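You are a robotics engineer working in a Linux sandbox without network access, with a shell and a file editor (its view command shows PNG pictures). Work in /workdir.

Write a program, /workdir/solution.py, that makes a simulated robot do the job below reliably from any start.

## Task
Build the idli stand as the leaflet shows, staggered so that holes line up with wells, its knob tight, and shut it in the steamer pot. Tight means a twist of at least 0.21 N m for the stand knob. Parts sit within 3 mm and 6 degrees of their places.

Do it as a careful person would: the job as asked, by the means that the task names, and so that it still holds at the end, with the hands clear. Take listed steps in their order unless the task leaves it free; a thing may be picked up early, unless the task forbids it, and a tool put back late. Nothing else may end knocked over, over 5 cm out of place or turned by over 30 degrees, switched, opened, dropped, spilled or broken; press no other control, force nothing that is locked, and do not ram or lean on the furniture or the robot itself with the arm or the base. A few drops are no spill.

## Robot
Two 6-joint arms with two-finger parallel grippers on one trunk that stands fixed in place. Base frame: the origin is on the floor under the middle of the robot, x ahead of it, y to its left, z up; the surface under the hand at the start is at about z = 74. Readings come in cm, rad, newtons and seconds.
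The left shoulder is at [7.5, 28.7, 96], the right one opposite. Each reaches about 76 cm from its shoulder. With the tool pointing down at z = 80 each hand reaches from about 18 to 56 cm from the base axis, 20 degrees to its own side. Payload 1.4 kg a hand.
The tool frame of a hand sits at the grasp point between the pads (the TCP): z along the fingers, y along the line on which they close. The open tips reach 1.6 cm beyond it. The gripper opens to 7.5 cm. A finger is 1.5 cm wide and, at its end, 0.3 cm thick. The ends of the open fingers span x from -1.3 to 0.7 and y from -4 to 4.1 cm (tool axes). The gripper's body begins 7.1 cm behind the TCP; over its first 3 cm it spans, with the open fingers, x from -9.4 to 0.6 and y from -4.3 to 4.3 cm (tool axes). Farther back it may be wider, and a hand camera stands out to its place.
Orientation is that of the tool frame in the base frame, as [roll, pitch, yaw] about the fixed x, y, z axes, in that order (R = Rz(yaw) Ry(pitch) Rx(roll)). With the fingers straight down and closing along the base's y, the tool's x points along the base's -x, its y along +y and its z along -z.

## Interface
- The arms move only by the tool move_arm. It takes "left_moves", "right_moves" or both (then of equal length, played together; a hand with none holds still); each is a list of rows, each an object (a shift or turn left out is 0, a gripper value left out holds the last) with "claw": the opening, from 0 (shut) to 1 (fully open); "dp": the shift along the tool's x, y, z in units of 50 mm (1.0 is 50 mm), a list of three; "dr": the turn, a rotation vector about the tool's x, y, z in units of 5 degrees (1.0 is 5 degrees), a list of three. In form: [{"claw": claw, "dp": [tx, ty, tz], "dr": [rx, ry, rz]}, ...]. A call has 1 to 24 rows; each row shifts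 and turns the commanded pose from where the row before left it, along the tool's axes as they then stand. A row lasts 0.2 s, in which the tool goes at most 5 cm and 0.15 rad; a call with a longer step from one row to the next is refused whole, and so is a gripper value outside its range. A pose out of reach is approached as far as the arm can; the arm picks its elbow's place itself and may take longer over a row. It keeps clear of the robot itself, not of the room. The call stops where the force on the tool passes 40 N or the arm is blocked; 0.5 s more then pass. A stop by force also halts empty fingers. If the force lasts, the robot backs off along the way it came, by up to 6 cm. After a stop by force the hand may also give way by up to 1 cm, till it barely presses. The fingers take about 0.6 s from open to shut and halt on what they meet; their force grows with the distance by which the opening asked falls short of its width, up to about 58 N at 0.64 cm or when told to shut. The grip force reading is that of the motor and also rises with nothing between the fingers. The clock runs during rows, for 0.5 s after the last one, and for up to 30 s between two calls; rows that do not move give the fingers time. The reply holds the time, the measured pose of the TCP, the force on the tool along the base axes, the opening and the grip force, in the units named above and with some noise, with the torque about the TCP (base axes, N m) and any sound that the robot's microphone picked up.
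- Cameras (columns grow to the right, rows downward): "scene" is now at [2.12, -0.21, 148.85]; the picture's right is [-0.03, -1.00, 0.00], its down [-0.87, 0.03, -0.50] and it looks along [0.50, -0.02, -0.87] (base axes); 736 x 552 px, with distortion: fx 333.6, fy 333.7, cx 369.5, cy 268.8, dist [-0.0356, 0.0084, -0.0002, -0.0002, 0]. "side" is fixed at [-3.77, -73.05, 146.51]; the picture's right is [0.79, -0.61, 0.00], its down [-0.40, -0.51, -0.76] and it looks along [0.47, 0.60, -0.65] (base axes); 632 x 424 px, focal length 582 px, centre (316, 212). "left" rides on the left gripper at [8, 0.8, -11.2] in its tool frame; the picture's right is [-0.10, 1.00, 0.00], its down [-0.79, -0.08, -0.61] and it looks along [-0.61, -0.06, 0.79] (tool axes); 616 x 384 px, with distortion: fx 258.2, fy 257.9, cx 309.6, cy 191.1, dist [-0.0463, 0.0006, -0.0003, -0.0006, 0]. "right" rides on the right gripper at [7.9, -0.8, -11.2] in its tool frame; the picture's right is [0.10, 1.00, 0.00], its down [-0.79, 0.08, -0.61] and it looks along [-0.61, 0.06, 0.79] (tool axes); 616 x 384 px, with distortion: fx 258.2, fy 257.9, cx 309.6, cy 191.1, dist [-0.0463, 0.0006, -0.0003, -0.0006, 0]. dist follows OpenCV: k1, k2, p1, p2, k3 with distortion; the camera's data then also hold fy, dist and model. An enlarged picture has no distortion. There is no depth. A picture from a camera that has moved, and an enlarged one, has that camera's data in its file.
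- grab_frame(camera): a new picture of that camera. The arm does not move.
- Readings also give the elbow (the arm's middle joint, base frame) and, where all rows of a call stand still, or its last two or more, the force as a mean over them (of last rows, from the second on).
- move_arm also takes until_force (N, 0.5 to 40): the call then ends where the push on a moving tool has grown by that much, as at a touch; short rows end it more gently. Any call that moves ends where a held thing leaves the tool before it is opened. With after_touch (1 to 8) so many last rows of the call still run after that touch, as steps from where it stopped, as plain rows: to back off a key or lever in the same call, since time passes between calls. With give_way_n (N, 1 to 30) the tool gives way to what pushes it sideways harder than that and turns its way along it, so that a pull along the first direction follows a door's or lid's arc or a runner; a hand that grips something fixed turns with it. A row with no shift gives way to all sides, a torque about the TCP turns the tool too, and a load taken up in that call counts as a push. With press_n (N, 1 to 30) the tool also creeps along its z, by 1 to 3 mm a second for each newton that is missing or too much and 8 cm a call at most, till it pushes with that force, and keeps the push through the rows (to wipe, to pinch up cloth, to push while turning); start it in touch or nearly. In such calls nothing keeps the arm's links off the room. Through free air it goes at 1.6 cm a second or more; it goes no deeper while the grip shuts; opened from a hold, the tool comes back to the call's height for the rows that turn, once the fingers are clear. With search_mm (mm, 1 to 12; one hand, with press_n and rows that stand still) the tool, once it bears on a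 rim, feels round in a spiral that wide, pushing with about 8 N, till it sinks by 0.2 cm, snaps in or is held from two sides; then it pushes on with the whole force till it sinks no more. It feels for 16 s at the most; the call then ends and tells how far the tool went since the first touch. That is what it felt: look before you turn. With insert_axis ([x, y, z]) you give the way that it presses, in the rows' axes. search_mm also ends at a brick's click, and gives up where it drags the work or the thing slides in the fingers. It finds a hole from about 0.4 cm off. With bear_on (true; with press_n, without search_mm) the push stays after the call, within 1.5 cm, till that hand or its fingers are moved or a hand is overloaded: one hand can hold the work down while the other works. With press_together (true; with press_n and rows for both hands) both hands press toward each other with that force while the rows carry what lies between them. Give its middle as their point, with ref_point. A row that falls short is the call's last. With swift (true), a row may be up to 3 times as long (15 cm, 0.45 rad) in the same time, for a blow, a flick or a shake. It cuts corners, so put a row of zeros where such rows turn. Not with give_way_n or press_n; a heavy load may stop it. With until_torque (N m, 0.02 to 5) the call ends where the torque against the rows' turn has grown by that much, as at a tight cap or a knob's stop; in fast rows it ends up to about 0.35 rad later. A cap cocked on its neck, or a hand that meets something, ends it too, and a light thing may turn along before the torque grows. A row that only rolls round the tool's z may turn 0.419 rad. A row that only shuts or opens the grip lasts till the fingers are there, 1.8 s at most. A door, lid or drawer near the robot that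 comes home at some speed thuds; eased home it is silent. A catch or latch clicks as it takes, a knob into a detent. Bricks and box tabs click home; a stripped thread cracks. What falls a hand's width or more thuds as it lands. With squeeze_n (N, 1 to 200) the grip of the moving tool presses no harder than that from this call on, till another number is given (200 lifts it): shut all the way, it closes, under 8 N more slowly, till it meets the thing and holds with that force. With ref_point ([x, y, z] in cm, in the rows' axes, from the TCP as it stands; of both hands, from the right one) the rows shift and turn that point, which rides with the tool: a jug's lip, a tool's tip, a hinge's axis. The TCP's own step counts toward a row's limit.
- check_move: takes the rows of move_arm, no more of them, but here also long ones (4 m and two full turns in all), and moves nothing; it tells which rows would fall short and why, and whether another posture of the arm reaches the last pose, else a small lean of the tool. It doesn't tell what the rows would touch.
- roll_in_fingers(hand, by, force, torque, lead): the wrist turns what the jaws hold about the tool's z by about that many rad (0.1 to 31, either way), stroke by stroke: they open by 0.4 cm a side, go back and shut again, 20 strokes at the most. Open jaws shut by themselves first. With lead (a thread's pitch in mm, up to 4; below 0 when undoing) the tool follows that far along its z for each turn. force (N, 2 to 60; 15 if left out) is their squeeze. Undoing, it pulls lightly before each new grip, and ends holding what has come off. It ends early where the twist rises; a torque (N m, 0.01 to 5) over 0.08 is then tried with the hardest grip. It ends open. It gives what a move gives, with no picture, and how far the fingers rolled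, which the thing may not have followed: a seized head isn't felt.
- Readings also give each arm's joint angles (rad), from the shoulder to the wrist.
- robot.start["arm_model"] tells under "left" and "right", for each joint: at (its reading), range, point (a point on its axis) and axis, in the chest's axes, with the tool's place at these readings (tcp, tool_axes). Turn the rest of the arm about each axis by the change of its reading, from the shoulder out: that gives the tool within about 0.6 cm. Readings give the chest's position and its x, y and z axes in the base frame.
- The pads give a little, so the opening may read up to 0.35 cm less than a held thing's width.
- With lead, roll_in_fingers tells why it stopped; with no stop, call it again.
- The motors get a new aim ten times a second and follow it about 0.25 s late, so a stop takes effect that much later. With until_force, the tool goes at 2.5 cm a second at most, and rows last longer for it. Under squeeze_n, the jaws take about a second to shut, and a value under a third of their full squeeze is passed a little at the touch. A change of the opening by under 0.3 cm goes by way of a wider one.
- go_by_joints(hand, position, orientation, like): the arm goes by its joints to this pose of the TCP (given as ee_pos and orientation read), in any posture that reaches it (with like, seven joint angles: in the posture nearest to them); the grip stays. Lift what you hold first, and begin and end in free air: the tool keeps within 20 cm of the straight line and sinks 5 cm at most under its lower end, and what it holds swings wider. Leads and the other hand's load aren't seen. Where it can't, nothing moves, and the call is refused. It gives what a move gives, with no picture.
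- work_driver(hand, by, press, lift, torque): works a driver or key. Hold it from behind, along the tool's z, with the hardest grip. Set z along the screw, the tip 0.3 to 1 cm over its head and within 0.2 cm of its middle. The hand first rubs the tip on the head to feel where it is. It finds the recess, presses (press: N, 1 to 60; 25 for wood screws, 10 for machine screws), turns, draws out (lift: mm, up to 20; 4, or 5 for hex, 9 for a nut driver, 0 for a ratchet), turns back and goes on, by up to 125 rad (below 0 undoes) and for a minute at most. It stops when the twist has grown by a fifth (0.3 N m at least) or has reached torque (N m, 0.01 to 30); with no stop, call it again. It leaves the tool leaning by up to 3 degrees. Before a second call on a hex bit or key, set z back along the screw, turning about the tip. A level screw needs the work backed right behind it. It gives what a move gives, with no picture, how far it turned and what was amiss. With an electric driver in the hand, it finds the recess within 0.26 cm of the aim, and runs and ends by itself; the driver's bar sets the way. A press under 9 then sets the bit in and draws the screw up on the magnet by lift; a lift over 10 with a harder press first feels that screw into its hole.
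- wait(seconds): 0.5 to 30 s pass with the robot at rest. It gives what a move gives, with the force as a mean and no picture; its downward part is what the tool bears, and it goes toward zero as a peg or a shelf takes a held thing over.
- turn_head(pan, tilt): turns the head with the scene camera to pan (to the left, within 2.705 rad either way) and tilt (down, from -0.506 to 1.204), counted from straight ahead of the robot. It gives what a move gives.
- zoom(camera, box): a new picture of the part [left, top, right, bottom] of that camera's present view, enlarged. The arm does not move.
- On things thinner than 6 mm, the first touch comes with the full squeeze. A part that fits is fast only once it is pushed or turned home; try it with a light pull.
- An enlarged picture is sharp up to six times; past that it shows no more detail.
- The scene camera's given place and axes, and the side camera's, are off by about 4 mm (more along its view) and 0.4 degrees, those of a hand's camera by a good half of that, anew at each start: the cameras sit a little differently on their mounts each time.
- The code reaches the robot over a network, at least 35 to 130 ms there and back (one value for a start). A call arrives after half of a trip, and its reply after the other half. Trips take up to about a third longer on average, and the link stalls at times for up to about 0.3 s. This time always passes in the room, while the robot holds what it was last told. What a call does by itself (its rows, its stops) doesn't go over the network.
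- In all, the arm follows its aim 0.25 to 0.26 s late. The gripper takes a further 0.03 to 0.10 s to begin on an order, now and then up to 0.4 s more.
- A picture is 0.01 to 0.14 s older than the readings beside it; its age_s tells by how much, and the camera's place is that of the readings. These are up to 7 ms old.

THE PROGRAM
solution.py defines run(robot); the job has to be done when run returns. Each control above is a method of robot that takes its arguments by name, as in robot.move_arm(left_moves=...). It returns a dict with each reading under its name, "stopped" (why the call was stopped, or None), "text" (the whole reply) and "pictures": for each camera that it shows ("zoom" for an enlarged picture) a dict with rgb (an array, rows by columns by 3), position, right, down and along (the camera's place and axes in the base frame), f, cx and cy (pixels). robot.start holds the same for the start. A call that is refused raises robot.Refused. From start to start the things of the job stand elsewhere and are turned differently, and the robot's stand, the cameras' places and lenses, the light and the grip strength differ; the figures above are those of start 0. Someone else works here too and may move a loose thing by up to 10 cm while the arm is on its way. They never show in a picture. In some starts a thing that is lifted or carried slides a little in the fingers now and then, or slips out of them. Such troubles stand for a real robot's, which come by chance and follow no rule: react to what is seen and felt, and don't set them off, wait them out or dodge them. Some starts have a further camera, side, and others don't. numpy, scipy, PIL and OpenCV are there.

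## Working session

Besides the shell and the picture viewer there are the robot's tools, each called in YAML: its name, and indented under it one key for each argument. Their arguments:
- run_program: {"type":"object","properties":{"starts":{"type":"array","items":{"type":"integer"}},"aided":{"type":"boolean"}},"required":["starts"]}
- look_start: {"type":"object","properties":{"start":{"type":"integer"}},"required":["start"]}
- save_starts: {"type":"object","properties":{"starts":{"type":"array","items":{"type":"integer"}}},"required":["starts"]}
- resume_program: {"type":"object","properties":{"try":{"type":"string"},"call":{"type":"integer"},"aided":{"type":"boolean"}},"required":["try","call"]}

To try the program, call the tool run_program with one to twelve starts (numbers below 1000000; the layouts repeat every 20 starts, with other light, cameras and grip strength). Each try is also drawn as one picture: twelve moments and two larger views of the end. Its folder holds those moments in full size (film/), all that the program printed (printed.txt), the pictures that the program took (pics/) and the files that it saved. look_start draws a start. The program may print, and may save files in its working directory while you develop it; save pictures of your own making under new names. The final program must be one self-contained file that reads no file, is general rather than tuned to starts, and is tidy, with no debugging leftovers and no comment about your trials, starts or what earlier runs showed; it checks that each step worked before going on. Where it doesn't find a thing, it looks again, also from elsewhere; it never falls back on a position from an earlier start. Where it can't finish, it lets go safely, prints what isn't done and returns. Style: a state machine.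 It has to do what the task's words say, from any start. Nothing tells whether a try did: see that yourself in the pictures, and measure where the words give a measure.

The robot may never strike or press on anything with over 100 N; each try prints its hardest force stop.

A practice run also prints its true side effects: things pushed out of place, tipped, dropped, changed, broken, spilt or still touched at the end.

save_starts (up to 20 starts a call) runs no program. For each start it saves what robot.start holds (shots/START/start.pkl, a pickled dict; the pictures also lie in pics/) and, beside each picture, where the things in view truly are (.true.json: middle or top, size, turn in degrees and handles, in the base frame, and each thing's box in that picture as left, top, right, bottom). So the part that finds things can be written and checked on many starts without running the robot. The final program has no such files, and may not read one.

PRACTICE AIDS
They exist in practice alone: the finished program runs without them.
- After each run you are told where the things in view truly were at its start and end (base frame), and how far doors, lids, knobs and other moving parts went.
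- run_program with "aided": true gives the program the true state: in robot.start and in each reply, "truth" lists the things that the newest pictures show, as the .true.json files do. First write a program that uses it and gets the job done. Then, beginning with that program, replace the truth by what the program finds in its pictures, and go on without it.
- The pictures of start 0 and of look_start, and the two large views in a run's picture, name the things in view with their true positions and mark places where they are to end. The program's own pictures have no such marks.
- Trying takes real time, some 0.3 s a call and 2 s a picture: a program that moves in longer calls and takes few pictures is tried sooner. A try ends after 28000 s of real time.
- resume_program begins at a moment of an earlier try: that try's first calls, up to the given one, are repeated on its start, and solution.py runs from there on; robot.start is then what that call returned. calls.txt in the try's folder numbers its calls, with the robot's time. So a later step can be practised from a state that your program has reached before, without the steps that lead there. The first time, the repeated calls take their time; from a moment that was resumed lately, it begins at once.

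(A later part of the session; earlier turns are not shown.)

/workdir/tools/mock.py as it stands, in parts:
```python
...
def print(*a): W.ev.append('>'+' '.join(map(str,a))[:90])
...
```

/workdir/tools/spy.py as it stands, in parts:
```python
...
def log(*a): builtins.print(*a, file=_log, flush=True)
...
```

```bash
cd /workdir; sed -n 305,372p runs/024_start115/log.txt | cut -c1-175; echo; sed -n 180,232p runs/024_start133/log.txt | grep -v "slide\|settle" | cut -c1-175
```

```text
    state at call 348
    scene tiers 4 top_spacer False covered False plates 0 spacers 0 knob True
       plate [ 42.92 -10.97  87.47] yaw 25 lean 0.1
== pick call 358 t 435 real 1150 cpu 57
    knob [ 23.1  -15.17  74.2 ] right [22.37 40.24 75.9  45.68 16.01] -> thread
    settle 360 [ 23.12 -15.66  79.02] lag [-0.04  0.12 -0.12 -0.1   0.1  -0.18] F [1.8 1.6 1.5] T [-0.06  0.05 -0.04] trim [0. 0. 0.]
      fit KNOB.handle pic 361 moved [ 0.04 -0.09 -0.23] lean 0.1 yaw 0 share 0.61
    sight knob [ 23.14 -15.25  73.97] off [ 0.04 -0.09 -0.23] 
    slide 362 [ 23.12 -15.77  76.79] lag [-0.01  0.14 -0.13 -0.13  0.07  0.14] F [-0.2  0.4  2. ] T [-0.04  0.03  0.  ]
    slide 363 [ 23.02 -15.77  75.62] lag [ 0.09  0.14  0.05  0.23 -0.39  0.05] F [0.  0.3 1.4] T [-0.04 -0.01  0.01]
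    settle 364 [ 23.23 -15.62  75.73] lag [-0.12 -0.01 -0.06 -0.01  0.18 -0.11] F [ 2.5  0.1 -1.2] T [-0.01  0.    0.04] trim [ 0.05  0.21 -0.02]
    grip 365 opening 2.84 [ 23.21 -15.62  75.74] lag [-0.09 -0.01 -0.07  0.11  0.29 -0.02] F [-0.8  0.5  0.3] T [-0.01 -0.04  0.  ]
    bear 0.2 365 [ 23.21 -15.62  75.74] lag [-0.09 -0.01 -0.07  0.11  0.29 -0.02] F [-0.8  0.5  0.3] T [-0.01 -0.04  0.  ]
== thread call 365 t 456 real 1171 cpu 57
    slide 366 [ 23.23 -15.64  78.69] lag [-0.11  0.01 -0.03  0.    0.04 -0.03] F [ 0.5  0.5 -2.3] T [ 0.05 -0.05  0.01]
    settle 367 [ 42.55 -11.13  94.25] lag [ 0.07 -0.08  0.02 -0.01 -0.13 -0.16] F [2.  1.9 0.2] T [0.06 0.   0.09] trim [0. 0. 0.]
      fit ROD_IN_HUB pic 368 moved [-0.36 -0.37  0.26] lean 0.2 yaw -0 share 0.58
      fit KNOB.handle pic 369 moved [ 0.17  0.02 -0.07] lean 0.2 yaw -59 share 0.64
      fit KNOB.handle pic 369 moved [ 0.14 -0.02 -0.02] lean 1.6 yaw -59 share 0.68
    track True [ 43.05 -11.01  92.37] yaw -59 lean 0.2 
    rod [ 42.68 -11.22  90.37] off [-0.22 -0.25  0.07] [41.15 27.15 94.27  0.13 15.82] 
    slide 370 [ 42.25 -11.44  93.38] lag [-0.07 -0.07  0.02  0.07 -0.18 -0.3 ] F [2.7 1.3 0.5] T [-0.05  0.06 -0.02]
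    slide 371 [ 42.3  -11.59  92.73] lag [-0.13  0.08  0.02  0.07 -0.17  0.1 ] F [3.6 1.6 1.5] T [-0.04  0.01 -0.01]
    slide 372 [ 42.24 -11.49  91.81] lag [-0.07 -0.02 -0.41 -0.06  0.22 -0.  ] F [-2.4 -0.3  2.3] T [ 0.02 -0.05 -0.04]
    slip_on False [ 0.07  0.02 -0.39]
    slide 373 [ 42.1  -11.59  94.22] lag [ 0.07  0.08  0.05 -0.03 -0.22  0.01] F [-2.6 -0.7 -3.9] T [ 0.02 -0.09 -0.01]
      fit ROD_IN_HUB pic 374 moved [-0.43 -0.32  0.32] lean 0.2 yaw 0 share 0.59
      fit KNOB.handle pic 375 moved [ 0.   -0.01  0.01] lean 0.3 yaw -59 share 0.63
      fit KNOB.handle pic 375 moved [-0.02 -0.03  0.05] lean 1.1 yaw -59 share 0.67
    track True [ 42.53 -11.36  92.46] yaw -59 lean 0.3 
    rod [ 42.67 -11.17  90.41] off [-0.23 -0.21  0.11] [40.62 27.06 94.27  0.21 15.9 ] 
    slide 376 [ 41.99 -11.66  93.62] lag [-0.09  0.07 -0.18 -0.06 -0.01  0.07] F [2.7 0.7 1.5] T [-0.06  0.03 -0.05]
    slide 377 [ 41.86 -11.58  92.58] lag [ 0.04 -0.01  0.2   0.14 -0.04 -0.12] F [5.9 1.8 1.8] T [0.05 0.09 0.03]
    slide 378 [ 41.92 -11.63  91.81] lag [-0.02  0.04 -0.37 -0.18 -0.    0.15] F [3.4 1.6 6.3] T [-0.01  0.04 -0.01]
    slip_on True [ 0.02 -0.04 -0.43]
    bear -3.0 379 [ 41.83 -11.55  91.73] lag [ 0.07 -0.03 -0.3  -0.19  0.25 -0.05] F [-1.   0.2  3.7] T [0.   0.02 0.  ]
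    turn -60 380 [ 41.91 -10.84  91.75] lag [-0.   -0.22 -0.31 -0.52  0.32 -0.12] F [-6.6 -3.1  1.4] T [ 0.09 -0.01  0.08]
    bear 0.0 381 [ 42.01 -10.98  91.87] lag [-0.1  -0.09 -0.43 -0.57  0.35 -0.02] F [-1.8  0.2  1.3] T [ 0.01 -0.02  0.  ]
    release 382 opening 4.54 [ 41.9  -10.98  91.44] lag [ 0.01 -0.09 -0.   -0.02 -0.01 -0.02] F [-0.4 -1.2 -0.1] T [-0.01  0.01 -0.02]
  ! 383 move_arm None ['heard: thud']
    slide 383 [ 41.87 -11.21  94.14] lag [ 0.04  0.15  0.13  0.05 -0.22 -0.14] F [-0.7 -0.7 -3.1] T [ 0.06 -0.03  0.  ]
== look call 383 t 478 real 1224 cpu 58
    state at call 384
    scene tiers 4 top_spacer False covered False plates 0 spacers 0 knob True
       plate [ 42.91 -10.94  87.46] yaw 25 lean 0.1
       knob [28.3   8.04 74.2 ] yaw -0 lean 0.0
== pick call 394 t 483 real 1246 cpu 59
    knob [28.3   8.04 74.2 ] right [44.12 59.61 75.9   0.   47.  ] -> thread
    settle 396 [28.22  7.98 79.07] lag [ 0.09  0.09 -0.16 -0.04 -0.18  0.29] F [0.7 1.5 1.8] T [-0.06  0.08 -0.05] trim [0. 0. 0.]
      fit KNOB.handle pic 397 moved [ 0.83  0.38 -1.22] lean 0.0 yaw -0 share 0.36
== recover call 397 t 494 real 1256 cpu 59 the knob is not where it was
    bear 0.0 397 [28.18  7.95 79.07] lag [ 0.14  0.12 -0.17  0.03 -0.12  0.29] F [0.7 1.5 1.8] T [-0.06  0.08 -0.05]
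    release 398 opening 6.04 [28.26  7.89 78.83] lag [ 0.05  0.17  0.07  0.24 -0.29  0.03] F [-1.6 -1.5  0.3] T [-0.02  0.    0.02]
== look call 398 t 496 real 1258 cpu 59
    state at call 400
    scene tiers 4 top_spacer False covered False plates 0 spacers 0 knob True
       plate [ 42.91 -10.94  87.46] yaw 25 lean 0.1
== pick call 410 t 503 real 1282 cpu 61
    knob [28.26  8.03 74.2 ] right [43.99 59.65 75.9  -0.   40.  ] -> thread
    settle 412 [28.29  7.84 79.19] lag [-0.06  0.13 -0.28 -0.02 -0.07  0.35] F [-0.5  0.1  2.2] T [-0.05  0.02 -0.02] trim [0. 0. 0.]
      fit KNOB.handle pic 413 moved [0.63 0.09 0.15] lean 0.1 yaw -0 share 0.34
== recover call 413 t 514 real 1293 cpu 61 the knob is not where it was
    bear 0.0 413 [28.2   7.8  79.11] lag [ 0.03  0.17 -0.21 -0.02 -0.05  0.29] F [-0.5  0.1  2.2] T [-0.05  0.02 -0.02]
    release 414 opening 6.03 [28.2   7.83 79.03] lag [ 0.03  0.14 -0.13 -0.03 -0.09  0.01] F [-0.7 -1.6  0.9] T [-0.03 -0.02 -0.01]
== look call 414 t 516 real 1295 cpu 61
    state at call 416
    scene tiers 4 top_spacer False covered False plates 0 spacers 0 knob True
       plate [ 42.91 -10.94  87.46] yaw 25 lean 0.1

    scene tiers 1 top_spacer False covered False plates 3 spacers 3 knob True
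       plate [48.7  -5.79 77.54] yaw 57 lean 0.2
== pick call 302 t 279 real 872 cpu 52
    spacer [33.65 -4.81 74.2 ] right [37.44 42.32 75.3   0.   46.99] -> thread
      fit SPACER.handle pic 304 moved [ 0.15 -0.02 -0.36] lean 0.1 yaw 0 share 0.89
    sight spacer [33.8  -4.83 73.84] off [ 0.15 -0.02 -0.36] 
    grip 309 opening 1.38 [33.93 -4.65 75.08] lag [-0.11 -0.16 -0.14 -0.01  0.57  0.23] F [-0.4 -0.7 -0.1] T [0.02 0.04 0.  ]
    bear 0.2 309 [33.93 -4.65 75.08] lag [-0.11 -0.16 -0.14 -0.01  0.57  0.23] F [-0.4 -0.7 -0.1] T [0.02 0.04 0.  ]
== thread call 309 t 294 real 885 cpu 53
      fit ROD pic 312 moved [ 0.04 -0.27 -0.35] lean 0.1 yaw -0 share 0.74
      fit SPACER.handle pic 313 moved [0.1  0.09 0.03] lean 0.6 yaw -12 share 0.84
      fit SPACER.handle pic 313 moved [0.1  0.1  0.03] lean 1.0 yaw -12 share 0.82
    track True [48.66 -6.02 92.59] yaw -12 lean 0.6 
    rod [48.66 -6.03 89.96] off [-0.   -0.25 -0.34] [49.28 29.63 93.74 -0.05 47.36] 
    slip_on False [ 0.21  0.23 -0.17]
      fit ROD pic 318 moved [ 0.01 -0.15 -0.29] lean 0.2 yaw -0 share 0.74
      fit SPACER.handle pic 319 moved [0.01 0.   0.  ] lean 0.3 yaw -12 share 0.84
      fit SPACER.handle pic 319 moved [ 0.01  0.01 -0.  ] lean 0.5 yaw -12 share 0.88
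    track True [48.51 -6.12 92.45] yaw -12 lean 0.3 
    rod [48.6  -5.88 90.02] off [-0.06 -0.1  -0.28] [48.97 29.36 93.74  0.23 47.01] 
    slip_on False [ 0.28  0.07 -0.37]
      fit ROD pic 324 moved [-0.09 -0.04 -0.27] lean 0.1 yaw 0 share 0.78
      fit SPACER.handle pic 325 moved [-0.  0.  0.] lean 0.1 yaw -13 share 0.83
      fit SPACER.handle pic 325 moved [-0.  0.  0.] lean 0.1 yaw -13 share 0.83
    track True [48.29 -6.04 92.5 ] yaw -13 lean 0.1 
    rod [48.54 -5.83 90.03] off [-0.12 -0.05 -0.27] [48.7  29.54 93.74  0.04 46.91] 
    slip_on False [ 0.53  0.35 -0.06]
      fit ROD pic 330 moved [-0.08 -0.11 -0.24] lean 0.1 yaw -0 share 0.74
      fit SPACER.handle pic 331 moved [-0.01  0.    0.  ] lean 0.4 yaw -13 share 0.78
      fit SPACER.handle pic 331 moved [-0.01 -0.    0.  ] lean 0.6 yaw -13 share 0.79
    track True [48.77 -5.8  92.59] yaw -13 lean 0.4 
    rod [48.57 -5.88 90.05] off [-0.09 -0.1  -0.25] [49.27 29.64 93.74 -0.05 46.86] 
```

```bash
cd /workdir; cat > v/aa2.py <<'E'
import re,glob,sys,numpy as np
np.set_printoptions(precision=2,suppress=True,linewidth=200)
def vec(s): return np.array([float(x) for x in s.split()])
rows=[]
for f in sorted(glob.glob('runs/0*/log.txt')):
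    if int(f[5:8])<int(sys.argv[1]): continue
    kind=None; L=open(f).read().split('\n'); att=0
    for i,l in enumerate(L):
        if l.startswith('== pick'): kind=L[i+1].split('[')[0].strip(); side=L[i+1].split(']')[1].split()[0]; att=0
        if l.startswith('    rod '):
            v=re.findall(r'\[([^\]]*)\]',l); rod=vec(v[0]); off=vec(v[1]); stn=vec(v[2]); slides=[]; rerr=vec(v[3]) if len(v)>3 else None
        if l.startswith('    slide') and 'rod' in globals(): slides.append(vec(re.findall(r'\[([^\]]*)\]',l)[1])[:3])
        if l.startswith('    slip_on'):
            ok='True' in l; o=vec(re.findall(r'\[([^\]]*)\]',l)[0])
            rows.append((f[5:-8],kind,side,att,ok,o,off,stn,slides[:3],rerr)); att+=1
for k in ('spacer','plate','knob'):
    for s in ('left','right'):
        R=[r for r in rows if r[1]==k and r[3]==0 and r[2]==s]; print(k,s,len(R),'failed first',sum(not r[4] for r in R))
last=None
for i,r in enumerate(rows):
    if not r[4] or r[3]>0 or (r[1]=='knob' and len(sys.argv)>2): print(r[0],r[1],r[2],r[3],r[4],'end',r[5],'off',r[6],'st',r[7][[0,1,3,4]].round(),'lag.55',r[8][1], 'lag-.8',r[8][2])
E
python3 v/aa2.py 19 k
```

```text
spacer left 15 failed first 9
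spacer right 47 failed first 2
plate left 37 failed first 7
plate right 16 failed first 0
knob left 3 failed first 0
knob right 9 failed first 3
022_start63 knob left 0 True end [ 0.11 -0.09 -0.6 ] off [-0.18 -0.03  0.01] st [ 49. -33.  -0.  47.] lag.55 [-0.05  0.1   0.09] lag-.8 [-0.11  0.09 -0.2 ]
022_start64 spacer left 0 False end [ 0.22 -0.33 -0.01] off [-0.09 -0.21  0.02] st [ 52. -43.  -0.  47.] lag.55 [ 0.01 -0.19  0.1 ] lag-.8 [-0.2   0.31 -0.79]
022_start64 spacer left 1 True end [ 0.02  0.03 -1.42] off [ 0.05 -0.08 -0.  ] st [ 52. -43.   4.  47.] lag.55 [ 0.09  0.01 -0.06] lag-.8 [ 0.09  0.01 -0.09]
022_start64 plate left 0 False end [ 0.15 -0.14 -0.26] off [ 0.  0. -0.] st [ 52. -43.  -9.  47.] lag.55 [-0.   -0.04  0.09] lag-.8 [-0.14  0.14 -0.54]
022_start64 plate left 1 False end [ 0.08 -0.13 -0.34] off [ 0.  0. -0.] st [ 52. -43.  -1.  47.] lag.55 [ 0.02  0.   -0.01] lag-.8 [-0.07  0.13 -0.47]
022_start64 plate left 2 False end [ 0.29 -0.3  -0.07] off [ 0.  0. -0.] st [ 52. -43.  -1.  47.] lag.55 [ 0.05 -0.05 -0.12] lag-.8 [-0.28  0.29 -0.73]
022_start64 plate left 3 False end [ 0.21 -0.09 -0.14] off [ 0.  0. -0.] st [ 52. -43.  -1.  47.] lag.55 [0.05 0.07 0.03] lag-.8 [-0.2   0.08 -0.66]
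022_start64 plate left 4 True end [ 0.09  0.03 -1.35] off [ 0.  0. -0.] st [ 52. -42.  -1.  48.] lag.55 [-0.02  0.01  0.11] lag-.8 [-0.21 -0.01 -0.19]
022_start65 spacer left 0 False end [ 0.48 -0.21 -0.01] off [ 0.14  0.01 -0.06] st [ 58. -28.  -0.  47.] lag.55 [-0.1  -0.04 -0.07] lag-.8 [-0.46  0.19 -0.79]
022_start65 spacer left 1 False end [ 0.34 -0.25  0.01] off [-0.   -0.24 -0.04] st [ 58. -28.   4.  47.] lag.55 [-0.01  0.09 -0.18] lag-.8 [-0.31  0.24 -0.81]
022_start65 spacer left 2 False end [ 0.29 -0.11 -0.04] off [ 0.12 -0.02 -0.02] st [ 58. -29.   1.  47.] lag.55 [ 0.07  0.02 -0.  ] lag-.8 [-0.27  0.11 -0.76]
022_start65 spacer left 3 True end [-0.09 -0.05 -1.5 ] off [ 0.12 -0.05 -0.02] st [ 58. -29.  -3.  47.] lag.55 [-0.02  0.03 -0.03] lag-.8 [ 0.04  0.12 -0.32]
022_start65 spacer left 0 False end [ 0.12  0.01 -0.01] off [ 0.14 -0.07  0.02] st [ 58. -28.  -0.  40.] lag.55 [0.09 0.12 0.04] lag-.8 [-0.11 -0.02 -0.79]
022_start65 spacer left 1 False end [ 0.21  0.01 -0.19] off [ 0.05 -0.22  0.  ] st [ 58. -28.  -0.  40.] lag.55 [-0.05  0.03 -0.11] lag-.8 [-0.2  -0.01 -0.61]
022_start65 spacer left 2 False end [ 0.43 -0.12 -0.02] off [ 0.07 -0.24  0.05] st [ 58. -29.   0.  39.] lag.55 [-0.06  0.04 -0.28] lag-.8 [-0.42  0.1  -0.78]
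022_start65 spacer left 3 False end [ 0.36 -0.13 -0.03] off [ 0.08 -0.37  0.1 ] st [ 58. -29.   1.  38.] lag.55 [-0.05  0.02 -0.39] lag-.8 [-0.34  0.12 -0.77]
022_start65 spacer left 4 True end [-0.04  0.1  -1.5 ] off [ 0.06 -0.33  0.05] st [ 58. -28.   4.  38.] lag.55 [-0.03 -0.07 -0.29] lag-.8 [-0.05 -0.15 -0.16]
022_start65 plate left 0 False end [ 0.73 -0.36  0.66] off [ 0.  0. -0.] st [ 58. -28.  -9.  39.] lag.55 [-0.16  0.06 -0.14] lag-.8 [-0.74  0.36 -1.44]
022_start65 plate left 1 False end [ 0.19 -0.15 -0.31] off [ 0.  0. -0.] st [ 57. -28.  11.  38.] lag.55 [ 0.02 -0.02 -0.09] lag-.8 [-0.18  0.14 -0.49]
022_start65 plate left 2 True end [-0.12  0.06 -1.61] off [ 0.  0. -0.] st [ 57. -29.  -7.  41.] lag.55 [-0.   -0.03 -0.28] lag-.8 [ 0.09  0.03 -0.09]
022_start65 spacer left 0 False end [ 0.36 -0.1   0.04] off [0.17 0.06 0.  ] st [ 58. -28.  -0.  40.] lag.55 [-0.09 -0.06 -0.14] lag-.8 [-0.33  0.09 -0.84]
022_start65 spacer left 1 False end [ 0.17 -0.11 -0.13] off [ 0.04 -0.25  0.04] st [ 58. -28.   6.  40.] lag.55 [ 0.02 -0.01  0.07] lag-.8 [-0.16  0.11 -0.67]
022_start65 spacer left 2 False end [ 0.23 -0.16  0.01] off [ 0.12 -0.02  0.02] st [ 58. -29.   2.  39.] lag.55 [-0.14 -0.   -0.21] lag-.8 [-0.22  0.15 -0.81]
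022_start65 spacer left 3 False end [ 0.29 -0.1   0.01] off [ 0.13 -0.13  0.05] st [ 58. -28.   5.  39.] lag.55 [-0.08 -0.01 -0.42] lag-.8 [-0.27  0.09 -0.81]
022_start65 spacer left 4 False end [ 0.25 -0.21  0.08] off [ 0.04 -0.22  0.01] st [ 58. -28.   9.  40.] lag.55 [ 0.    0.02 -0.22] lag-.8 [-0.23  0.2  -0.89]
022_start65 spacer left 5 False end [-0.   -0.02 -0.34] off [ 0.03 -0.21 -0.01] st [ 58. -29.   0.  40.] lag.55 [0.06 0.09 0.24] lag-.8 [ 0.    0.02 -0.46]
022_start65 spacer left 6 True end [ 0.02 -0.11 -1.31] off [ 0.13 -0.05  0.02] st [ 58. -29.  -3.  40.] lag.55 [-0.02  0.03 -0.3 ] lag-.8 [-0.09  0.06 -0.35]
022_start65 knob right 0 True end [ 0.05  0.02 -0.63] off [-0.08 -0.08 -0.28] st [60. 33. 30. 47.] lag.55 [-0.04  0.02 -0.06] lag-.8 [-0.04 -0.02 -0.17]
022_start66 knob right 0 False end [ 0.18  0.18 -0.35] off [-0.16 -0.41 -0.25] st [48. 20. -0. 33.] lag.55 [-0.07 -0.01  0.03] lag-.8 [-0.17 -0.18 -0.45]
022_start66 knob right 1 False end [ 0.4   0.11 -0.26] off [-0.15 -0.38 -0.21] st [47. 20.  2. 33.] lag.55 [-0.   -0.12 -0.1 ] lag-.8 [-0.38 -0.11 -0.53]
022_start66 knob right 2 True end [-0.1   0.04 -0.62] off [-0.17 -0.3  -0.22] st [47. 20.  3. 33.] lag.55 [-0.03  0.07  0.03] lag-.8 [ 0.09 -0.04 -0.18]
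022_start67 knob right 0 True end [ 0.05  0.   -0.57] off [-0.01 -0.32 -0.33] st [53. 30. -0. 47.] lag.55 [ 0.06 -0.05 -0.07] lag-.8 [-0.04 -0.   -0.23]
022_start76 spacer left 0 False end [ 0.54 -0.36  0.3 ] off [0.1  0.05 0.17] st [ 58. -31.  -0.  47.] lag.55 [ 0.11  0.06 -0.07] lag-.8 [-0.51  0.34 -1.1 ]
022_start76 spacer left 1 True end [-0.03 -0.01 -1.52] off [ 0.06 -0.06  0.27] st [ 58. -31.   1.  46.] lag.55 [-0.07  0.11 -0.09] lag-.8 [ 0.02  0.14 -0.06]
022_start76 spacer left 0 False end [ 0.37 -0.19  0.1 ] off [0.15 0.05 0.23] st [ 57. -31.   0.  47.] lag.55 [0.03 0.09 0.09] lag-.8 [-0.36  0.17 -0.9 ]
022_start76 spacer left 1 True end [ 0.03  0.07 -1.4 ] off [ 0.05 -0.14  0.3 ] st [ 57. -30.   2.  47.] lag.55 [-0.07 -0.04 -0.08] lag-.8 [ 0.02  0.1  -0.39]
022_start76 plate left 0 False end [ 0.14 -0.12 -0.37] off [ 0.  0. -0.] st [ 57. -31.  -4.  40.] lag.55 [-0.13 -0.1   0.06] lag-.8 [-0.13  0.11 -0.43]
022_start76 plate left 1 True end [ 0.33 -0.22 -1.13] off [ 0.  0. -0.] st [ 57. -31.  -4.  41.] lag.55 [0.06 0.04 0.12] lag-.8 [-0.34  0.11 -0.16]
022_start76 spacer left 0 False end [-0.1  -0.17 -0.39] off [ 0.2  -0.03  0.31] st [ 57. -31.   0.  33.] lag.55 [-0.1   0.01  0.14] lag-.8 [ 0.1   0.17 -0.41]
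022_start76 spacer left 1 True end [ 0.06 -0.01 -1.63] off [ 0.16 -0.16  0.37] st [ 57. -30.   4.  32.] lag.55 [-0.12  0.05 -0.02] lag-.8 [ 0.02  0.13 -0.02]
022_start76 spacer right 0 False end [0.29 0.12 0.04] off [-0.02  0.02 -0.19] st [58. 32.  0. 40.] lag.55 [ 0.02 -0.12  0.06] lag-.8 [-0.27 -0.1  -0.84]
022_start76 spacer right 1 True end [-0.01 -0.   -1.25] off [ 0.08 -0.18 -0.23] st [58. 32.  4. 41.] lag.55 [-0.12 -0.07 -0.15] lag-.8 [-0.03  0.08 -0.25]
022_start76 knob left 0 True end [-0.01 -0.07 -0.89] off [0.04 0.11 0.36] st [ 57. -31.  15.  40.] lag.55 [-0.05 -0.03  0.09] lag-.8 [0.   0.07 0.09]
024_start102 knob right 0 True end [ 0.09  0.14 -0.79] off [-0.07 -0.11 -0.17] st [45. 21. -0. 47.] lag.55 [0.08 0.02 0.06] lag-.8 [-0.1  -0.14 -0.01]
024_start104 plate left 0 False end [ 0.24 -0.04 -0.39] off [ 0.  0. -0.] st [ 51. -43.  29.  25.] lag.55 [ 0.15 -0.01  0.37] lag-.8 [-0.24  0.04 -0.41]
024_start104 plate left 1 True end [ 0.26 -0.22 -1.03] off [ 0.  0. -0.] st [ 51. -44.  29.  25.] lag.55 [-0.11  0.08 -0.07] lag-.8 [-0.33  0.18 -0.35]
024_start104 knob left 0 True end [ 0.09 -0.1  -0.7 ] off [0.05 0.11 0.12] st [ 51. -43.  15.  25.] lag.55 [-0.01  0.03 -0.03] lag-.8 [-0.09  0.1  -0.1 ]
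024_start110 knob right 0 True end [ 0.16  0.16 -0.42] off [-0.08 -0.07 -0.03] st [52. 33. 15. 25.] lag.55 [-0.04 -0.05 -0.18] lag-.8 [-0.14 -0.14 -0.37]
024_start112 spacer left 0 False end [ 0.41 -0.38  0.15] off [-0.05  0.   -0.31] st [ 36. -36.   0.  47.] lag.55 [-0.03 -0.    0.03] lag-.8 [-0.39  0.36 -0.95]
024_start113 plate left 0 False end [ 0.03 -0.33 -0.37] off [ 0.  0. -0.] st [ 58. -43.  -6.  39.] lag.55 [-0.25  0.   -0.15] lag-.8 [-0.03  0.32 -0.43]
024_start113 plate left 1 False end [ 0.4  -0.25 -0.2 ] off [ 0.  0. -0.] st [ 57. -43.  -5.  40.] lag.55 [-0.04  0.08 -0.04] lag-.8 [-0.39  0.25 -0.6 ]
024_start113 plate left 2 True end [-0.04  0.   -1.52] off [ 0.  0. -0.] st [ 57. -43.  -5.  41.] lag.55 [-0.06  0.1  -0.2 ] lag-.8 [-0.07 -0.08 -0.15]
024_start115 spacer left 0 False end [ 0.39 -0.32  0.07] off [ 0.04 -0.06 -0.05] st [ 55. -48.  -0.  47.] lag.55 [ 0.03  0.02 -0.11] lag-.8 [-0.38  0.29 -0.87]
024_start115 spacer left 1 True end [ 0.09  0.06 -1.41] off [-0.15 -0.25 -0.  ] st [ 55. -48.  -0.  47.] lag.55 [-0.02  0.02 -0.28] lag-.8 [ 0.01  0.1  -0.17]
024_start115 knob right 0 False end [ 0.07  0.02 -0.39] off [-0.22 -0.25  0.07] st [41. 27.  0. 16.] lag.55 [-0.13  0.08  0.02] lag-.8 [-0.07 -0.02 -0.41]
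024_start115 knob right 1 True end [ 0.02 -0.04 -0.43] off [-0.23 -0.21  0.11] st [41. 27.  0. 16.] lag.55 [ 0.04 -0.01  0.2 ] lag-.8 [-0.02  0.04 -0.37]
024_start115 knob right 0 True end [-0.05 -0.05 -0.79] off [-0.07 -0.24 -0.17] st [42. 27.  0. 47.] lag.55 [0.07 0.   0.06] lag-.8 [ 0.05  0.04 -0.01]
024_start119 plate left 0 False end [ 0.16 -0.23 -0.17] off [ 0.  0. -0.] st [ 56. -44.   3.  46.] lag.55 [-0.09  0.02 -0.26] lag-.8 [-0.16  0.22 -0.64]
024_start119 plate left 1 False end [ 0.18 -0.48 -0.18] off [ 0.  0. -0.] st [ 56. -44.   4.  47.] lag.55 [-0.02 -0.03  0.04] lag-.8 [-0.16  0.46 -0.63]
024_start119 plate left 2 True end [-0.03 -0.07 -1.56] off [ 0.  0. -0.] st [ 56. -44.   4.  47.] lag.55 [ 0.    0.02 -0.16] lag-.8 [0.01 0.12 0.05]
024_start119 knob right 0 False end [ 0.33  0.17 -0.23] off [-0.11 -0.41 -0.39] st [50. 24.  0. 33.] lag.55 [-0.07 -0.03 -0.08] lag-.8 [-0.31 -0.16 -0.57]
024_start119 knob right 1 False end [ 0.34  0.07 -0.19] off [-0.12 -0.32 -0.35] st [49. 23.  0. 33.] lag.55 [ 0.05 -0.19  0.06] lag-.8 [-0.32 -0.06 -0.6 ]
024_start119 knob right 2 True end [-0.02  0.09 -0.75] off [-0.15 -0.25 -0.37] st [49. 24.  0. 33.] lag.55 [-0.12 -0.07 -0.28] lag-.8 [ 0.03 -0.09 -0.05]
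024_start133 spacer right 0 False end [ 0.21  0.23 -0.17] off [-0.   -0.25 -0.34] st [49. 30. -0. 47.] lag.55 [ 0.01  0.07 -0.02] lag-.8 [-0.19 -0.21 -0.63]
024_start133 spacer right 1 False end [ 0.28  0.07 -0.37] off [-0.06 -0.1  -0.28] st [49. 29.  0. 47.] lag.55 [0.03 0.03 0.1 ] lag-.8 [-0.27 -0.06 -0.43]
024_start133 spacer right 2 False end [ 0.53  0.35 -0.06] off [-0.12 -0.05 -0.27] st [49. 30.  0. 47.] lag.55 [ 0.03  0.05 -0.08] lag-.8 [-0.49 -0.33 -0.75]
024_start133 spacer right 3 True end [ 0.08  0.01 -1.35] off [-0.09 -0.1  -0.25] st [49. 30. -0. 47.] lag.55 [ 0.06  0.04 -0.03] lag-.8 [-0.17 -0.05 -0.19]
024_start133 plate left 0 False end [ 0.2  -0.11 -0.35] off [ 0.  0. -0.] st [ 55. -40. -11.  31.] lag.55 [ 0.16 -0.01 -0.12] lag-.8 [-0.19  0.1  -0.45]
024_start133 plate left 1 True end [ 0.19 -0.22 -1.07] off [ 0.  0. -0.] st [ 55. -40. -10.  33.] lag.55 [ 0.03  0.18 -0.24] lag-.8 [-0.37 -0.   -0.24]
024_start133 knob right 0 True end [ 0.21 -0.16 -0.84] off [-0.03 -0.07 -0.3 ] st [49. 30. 15. 25.] lag.55 [-0.08 -0.03 -0.23] lag-.8 [-0.2   0.16  0.04]
```

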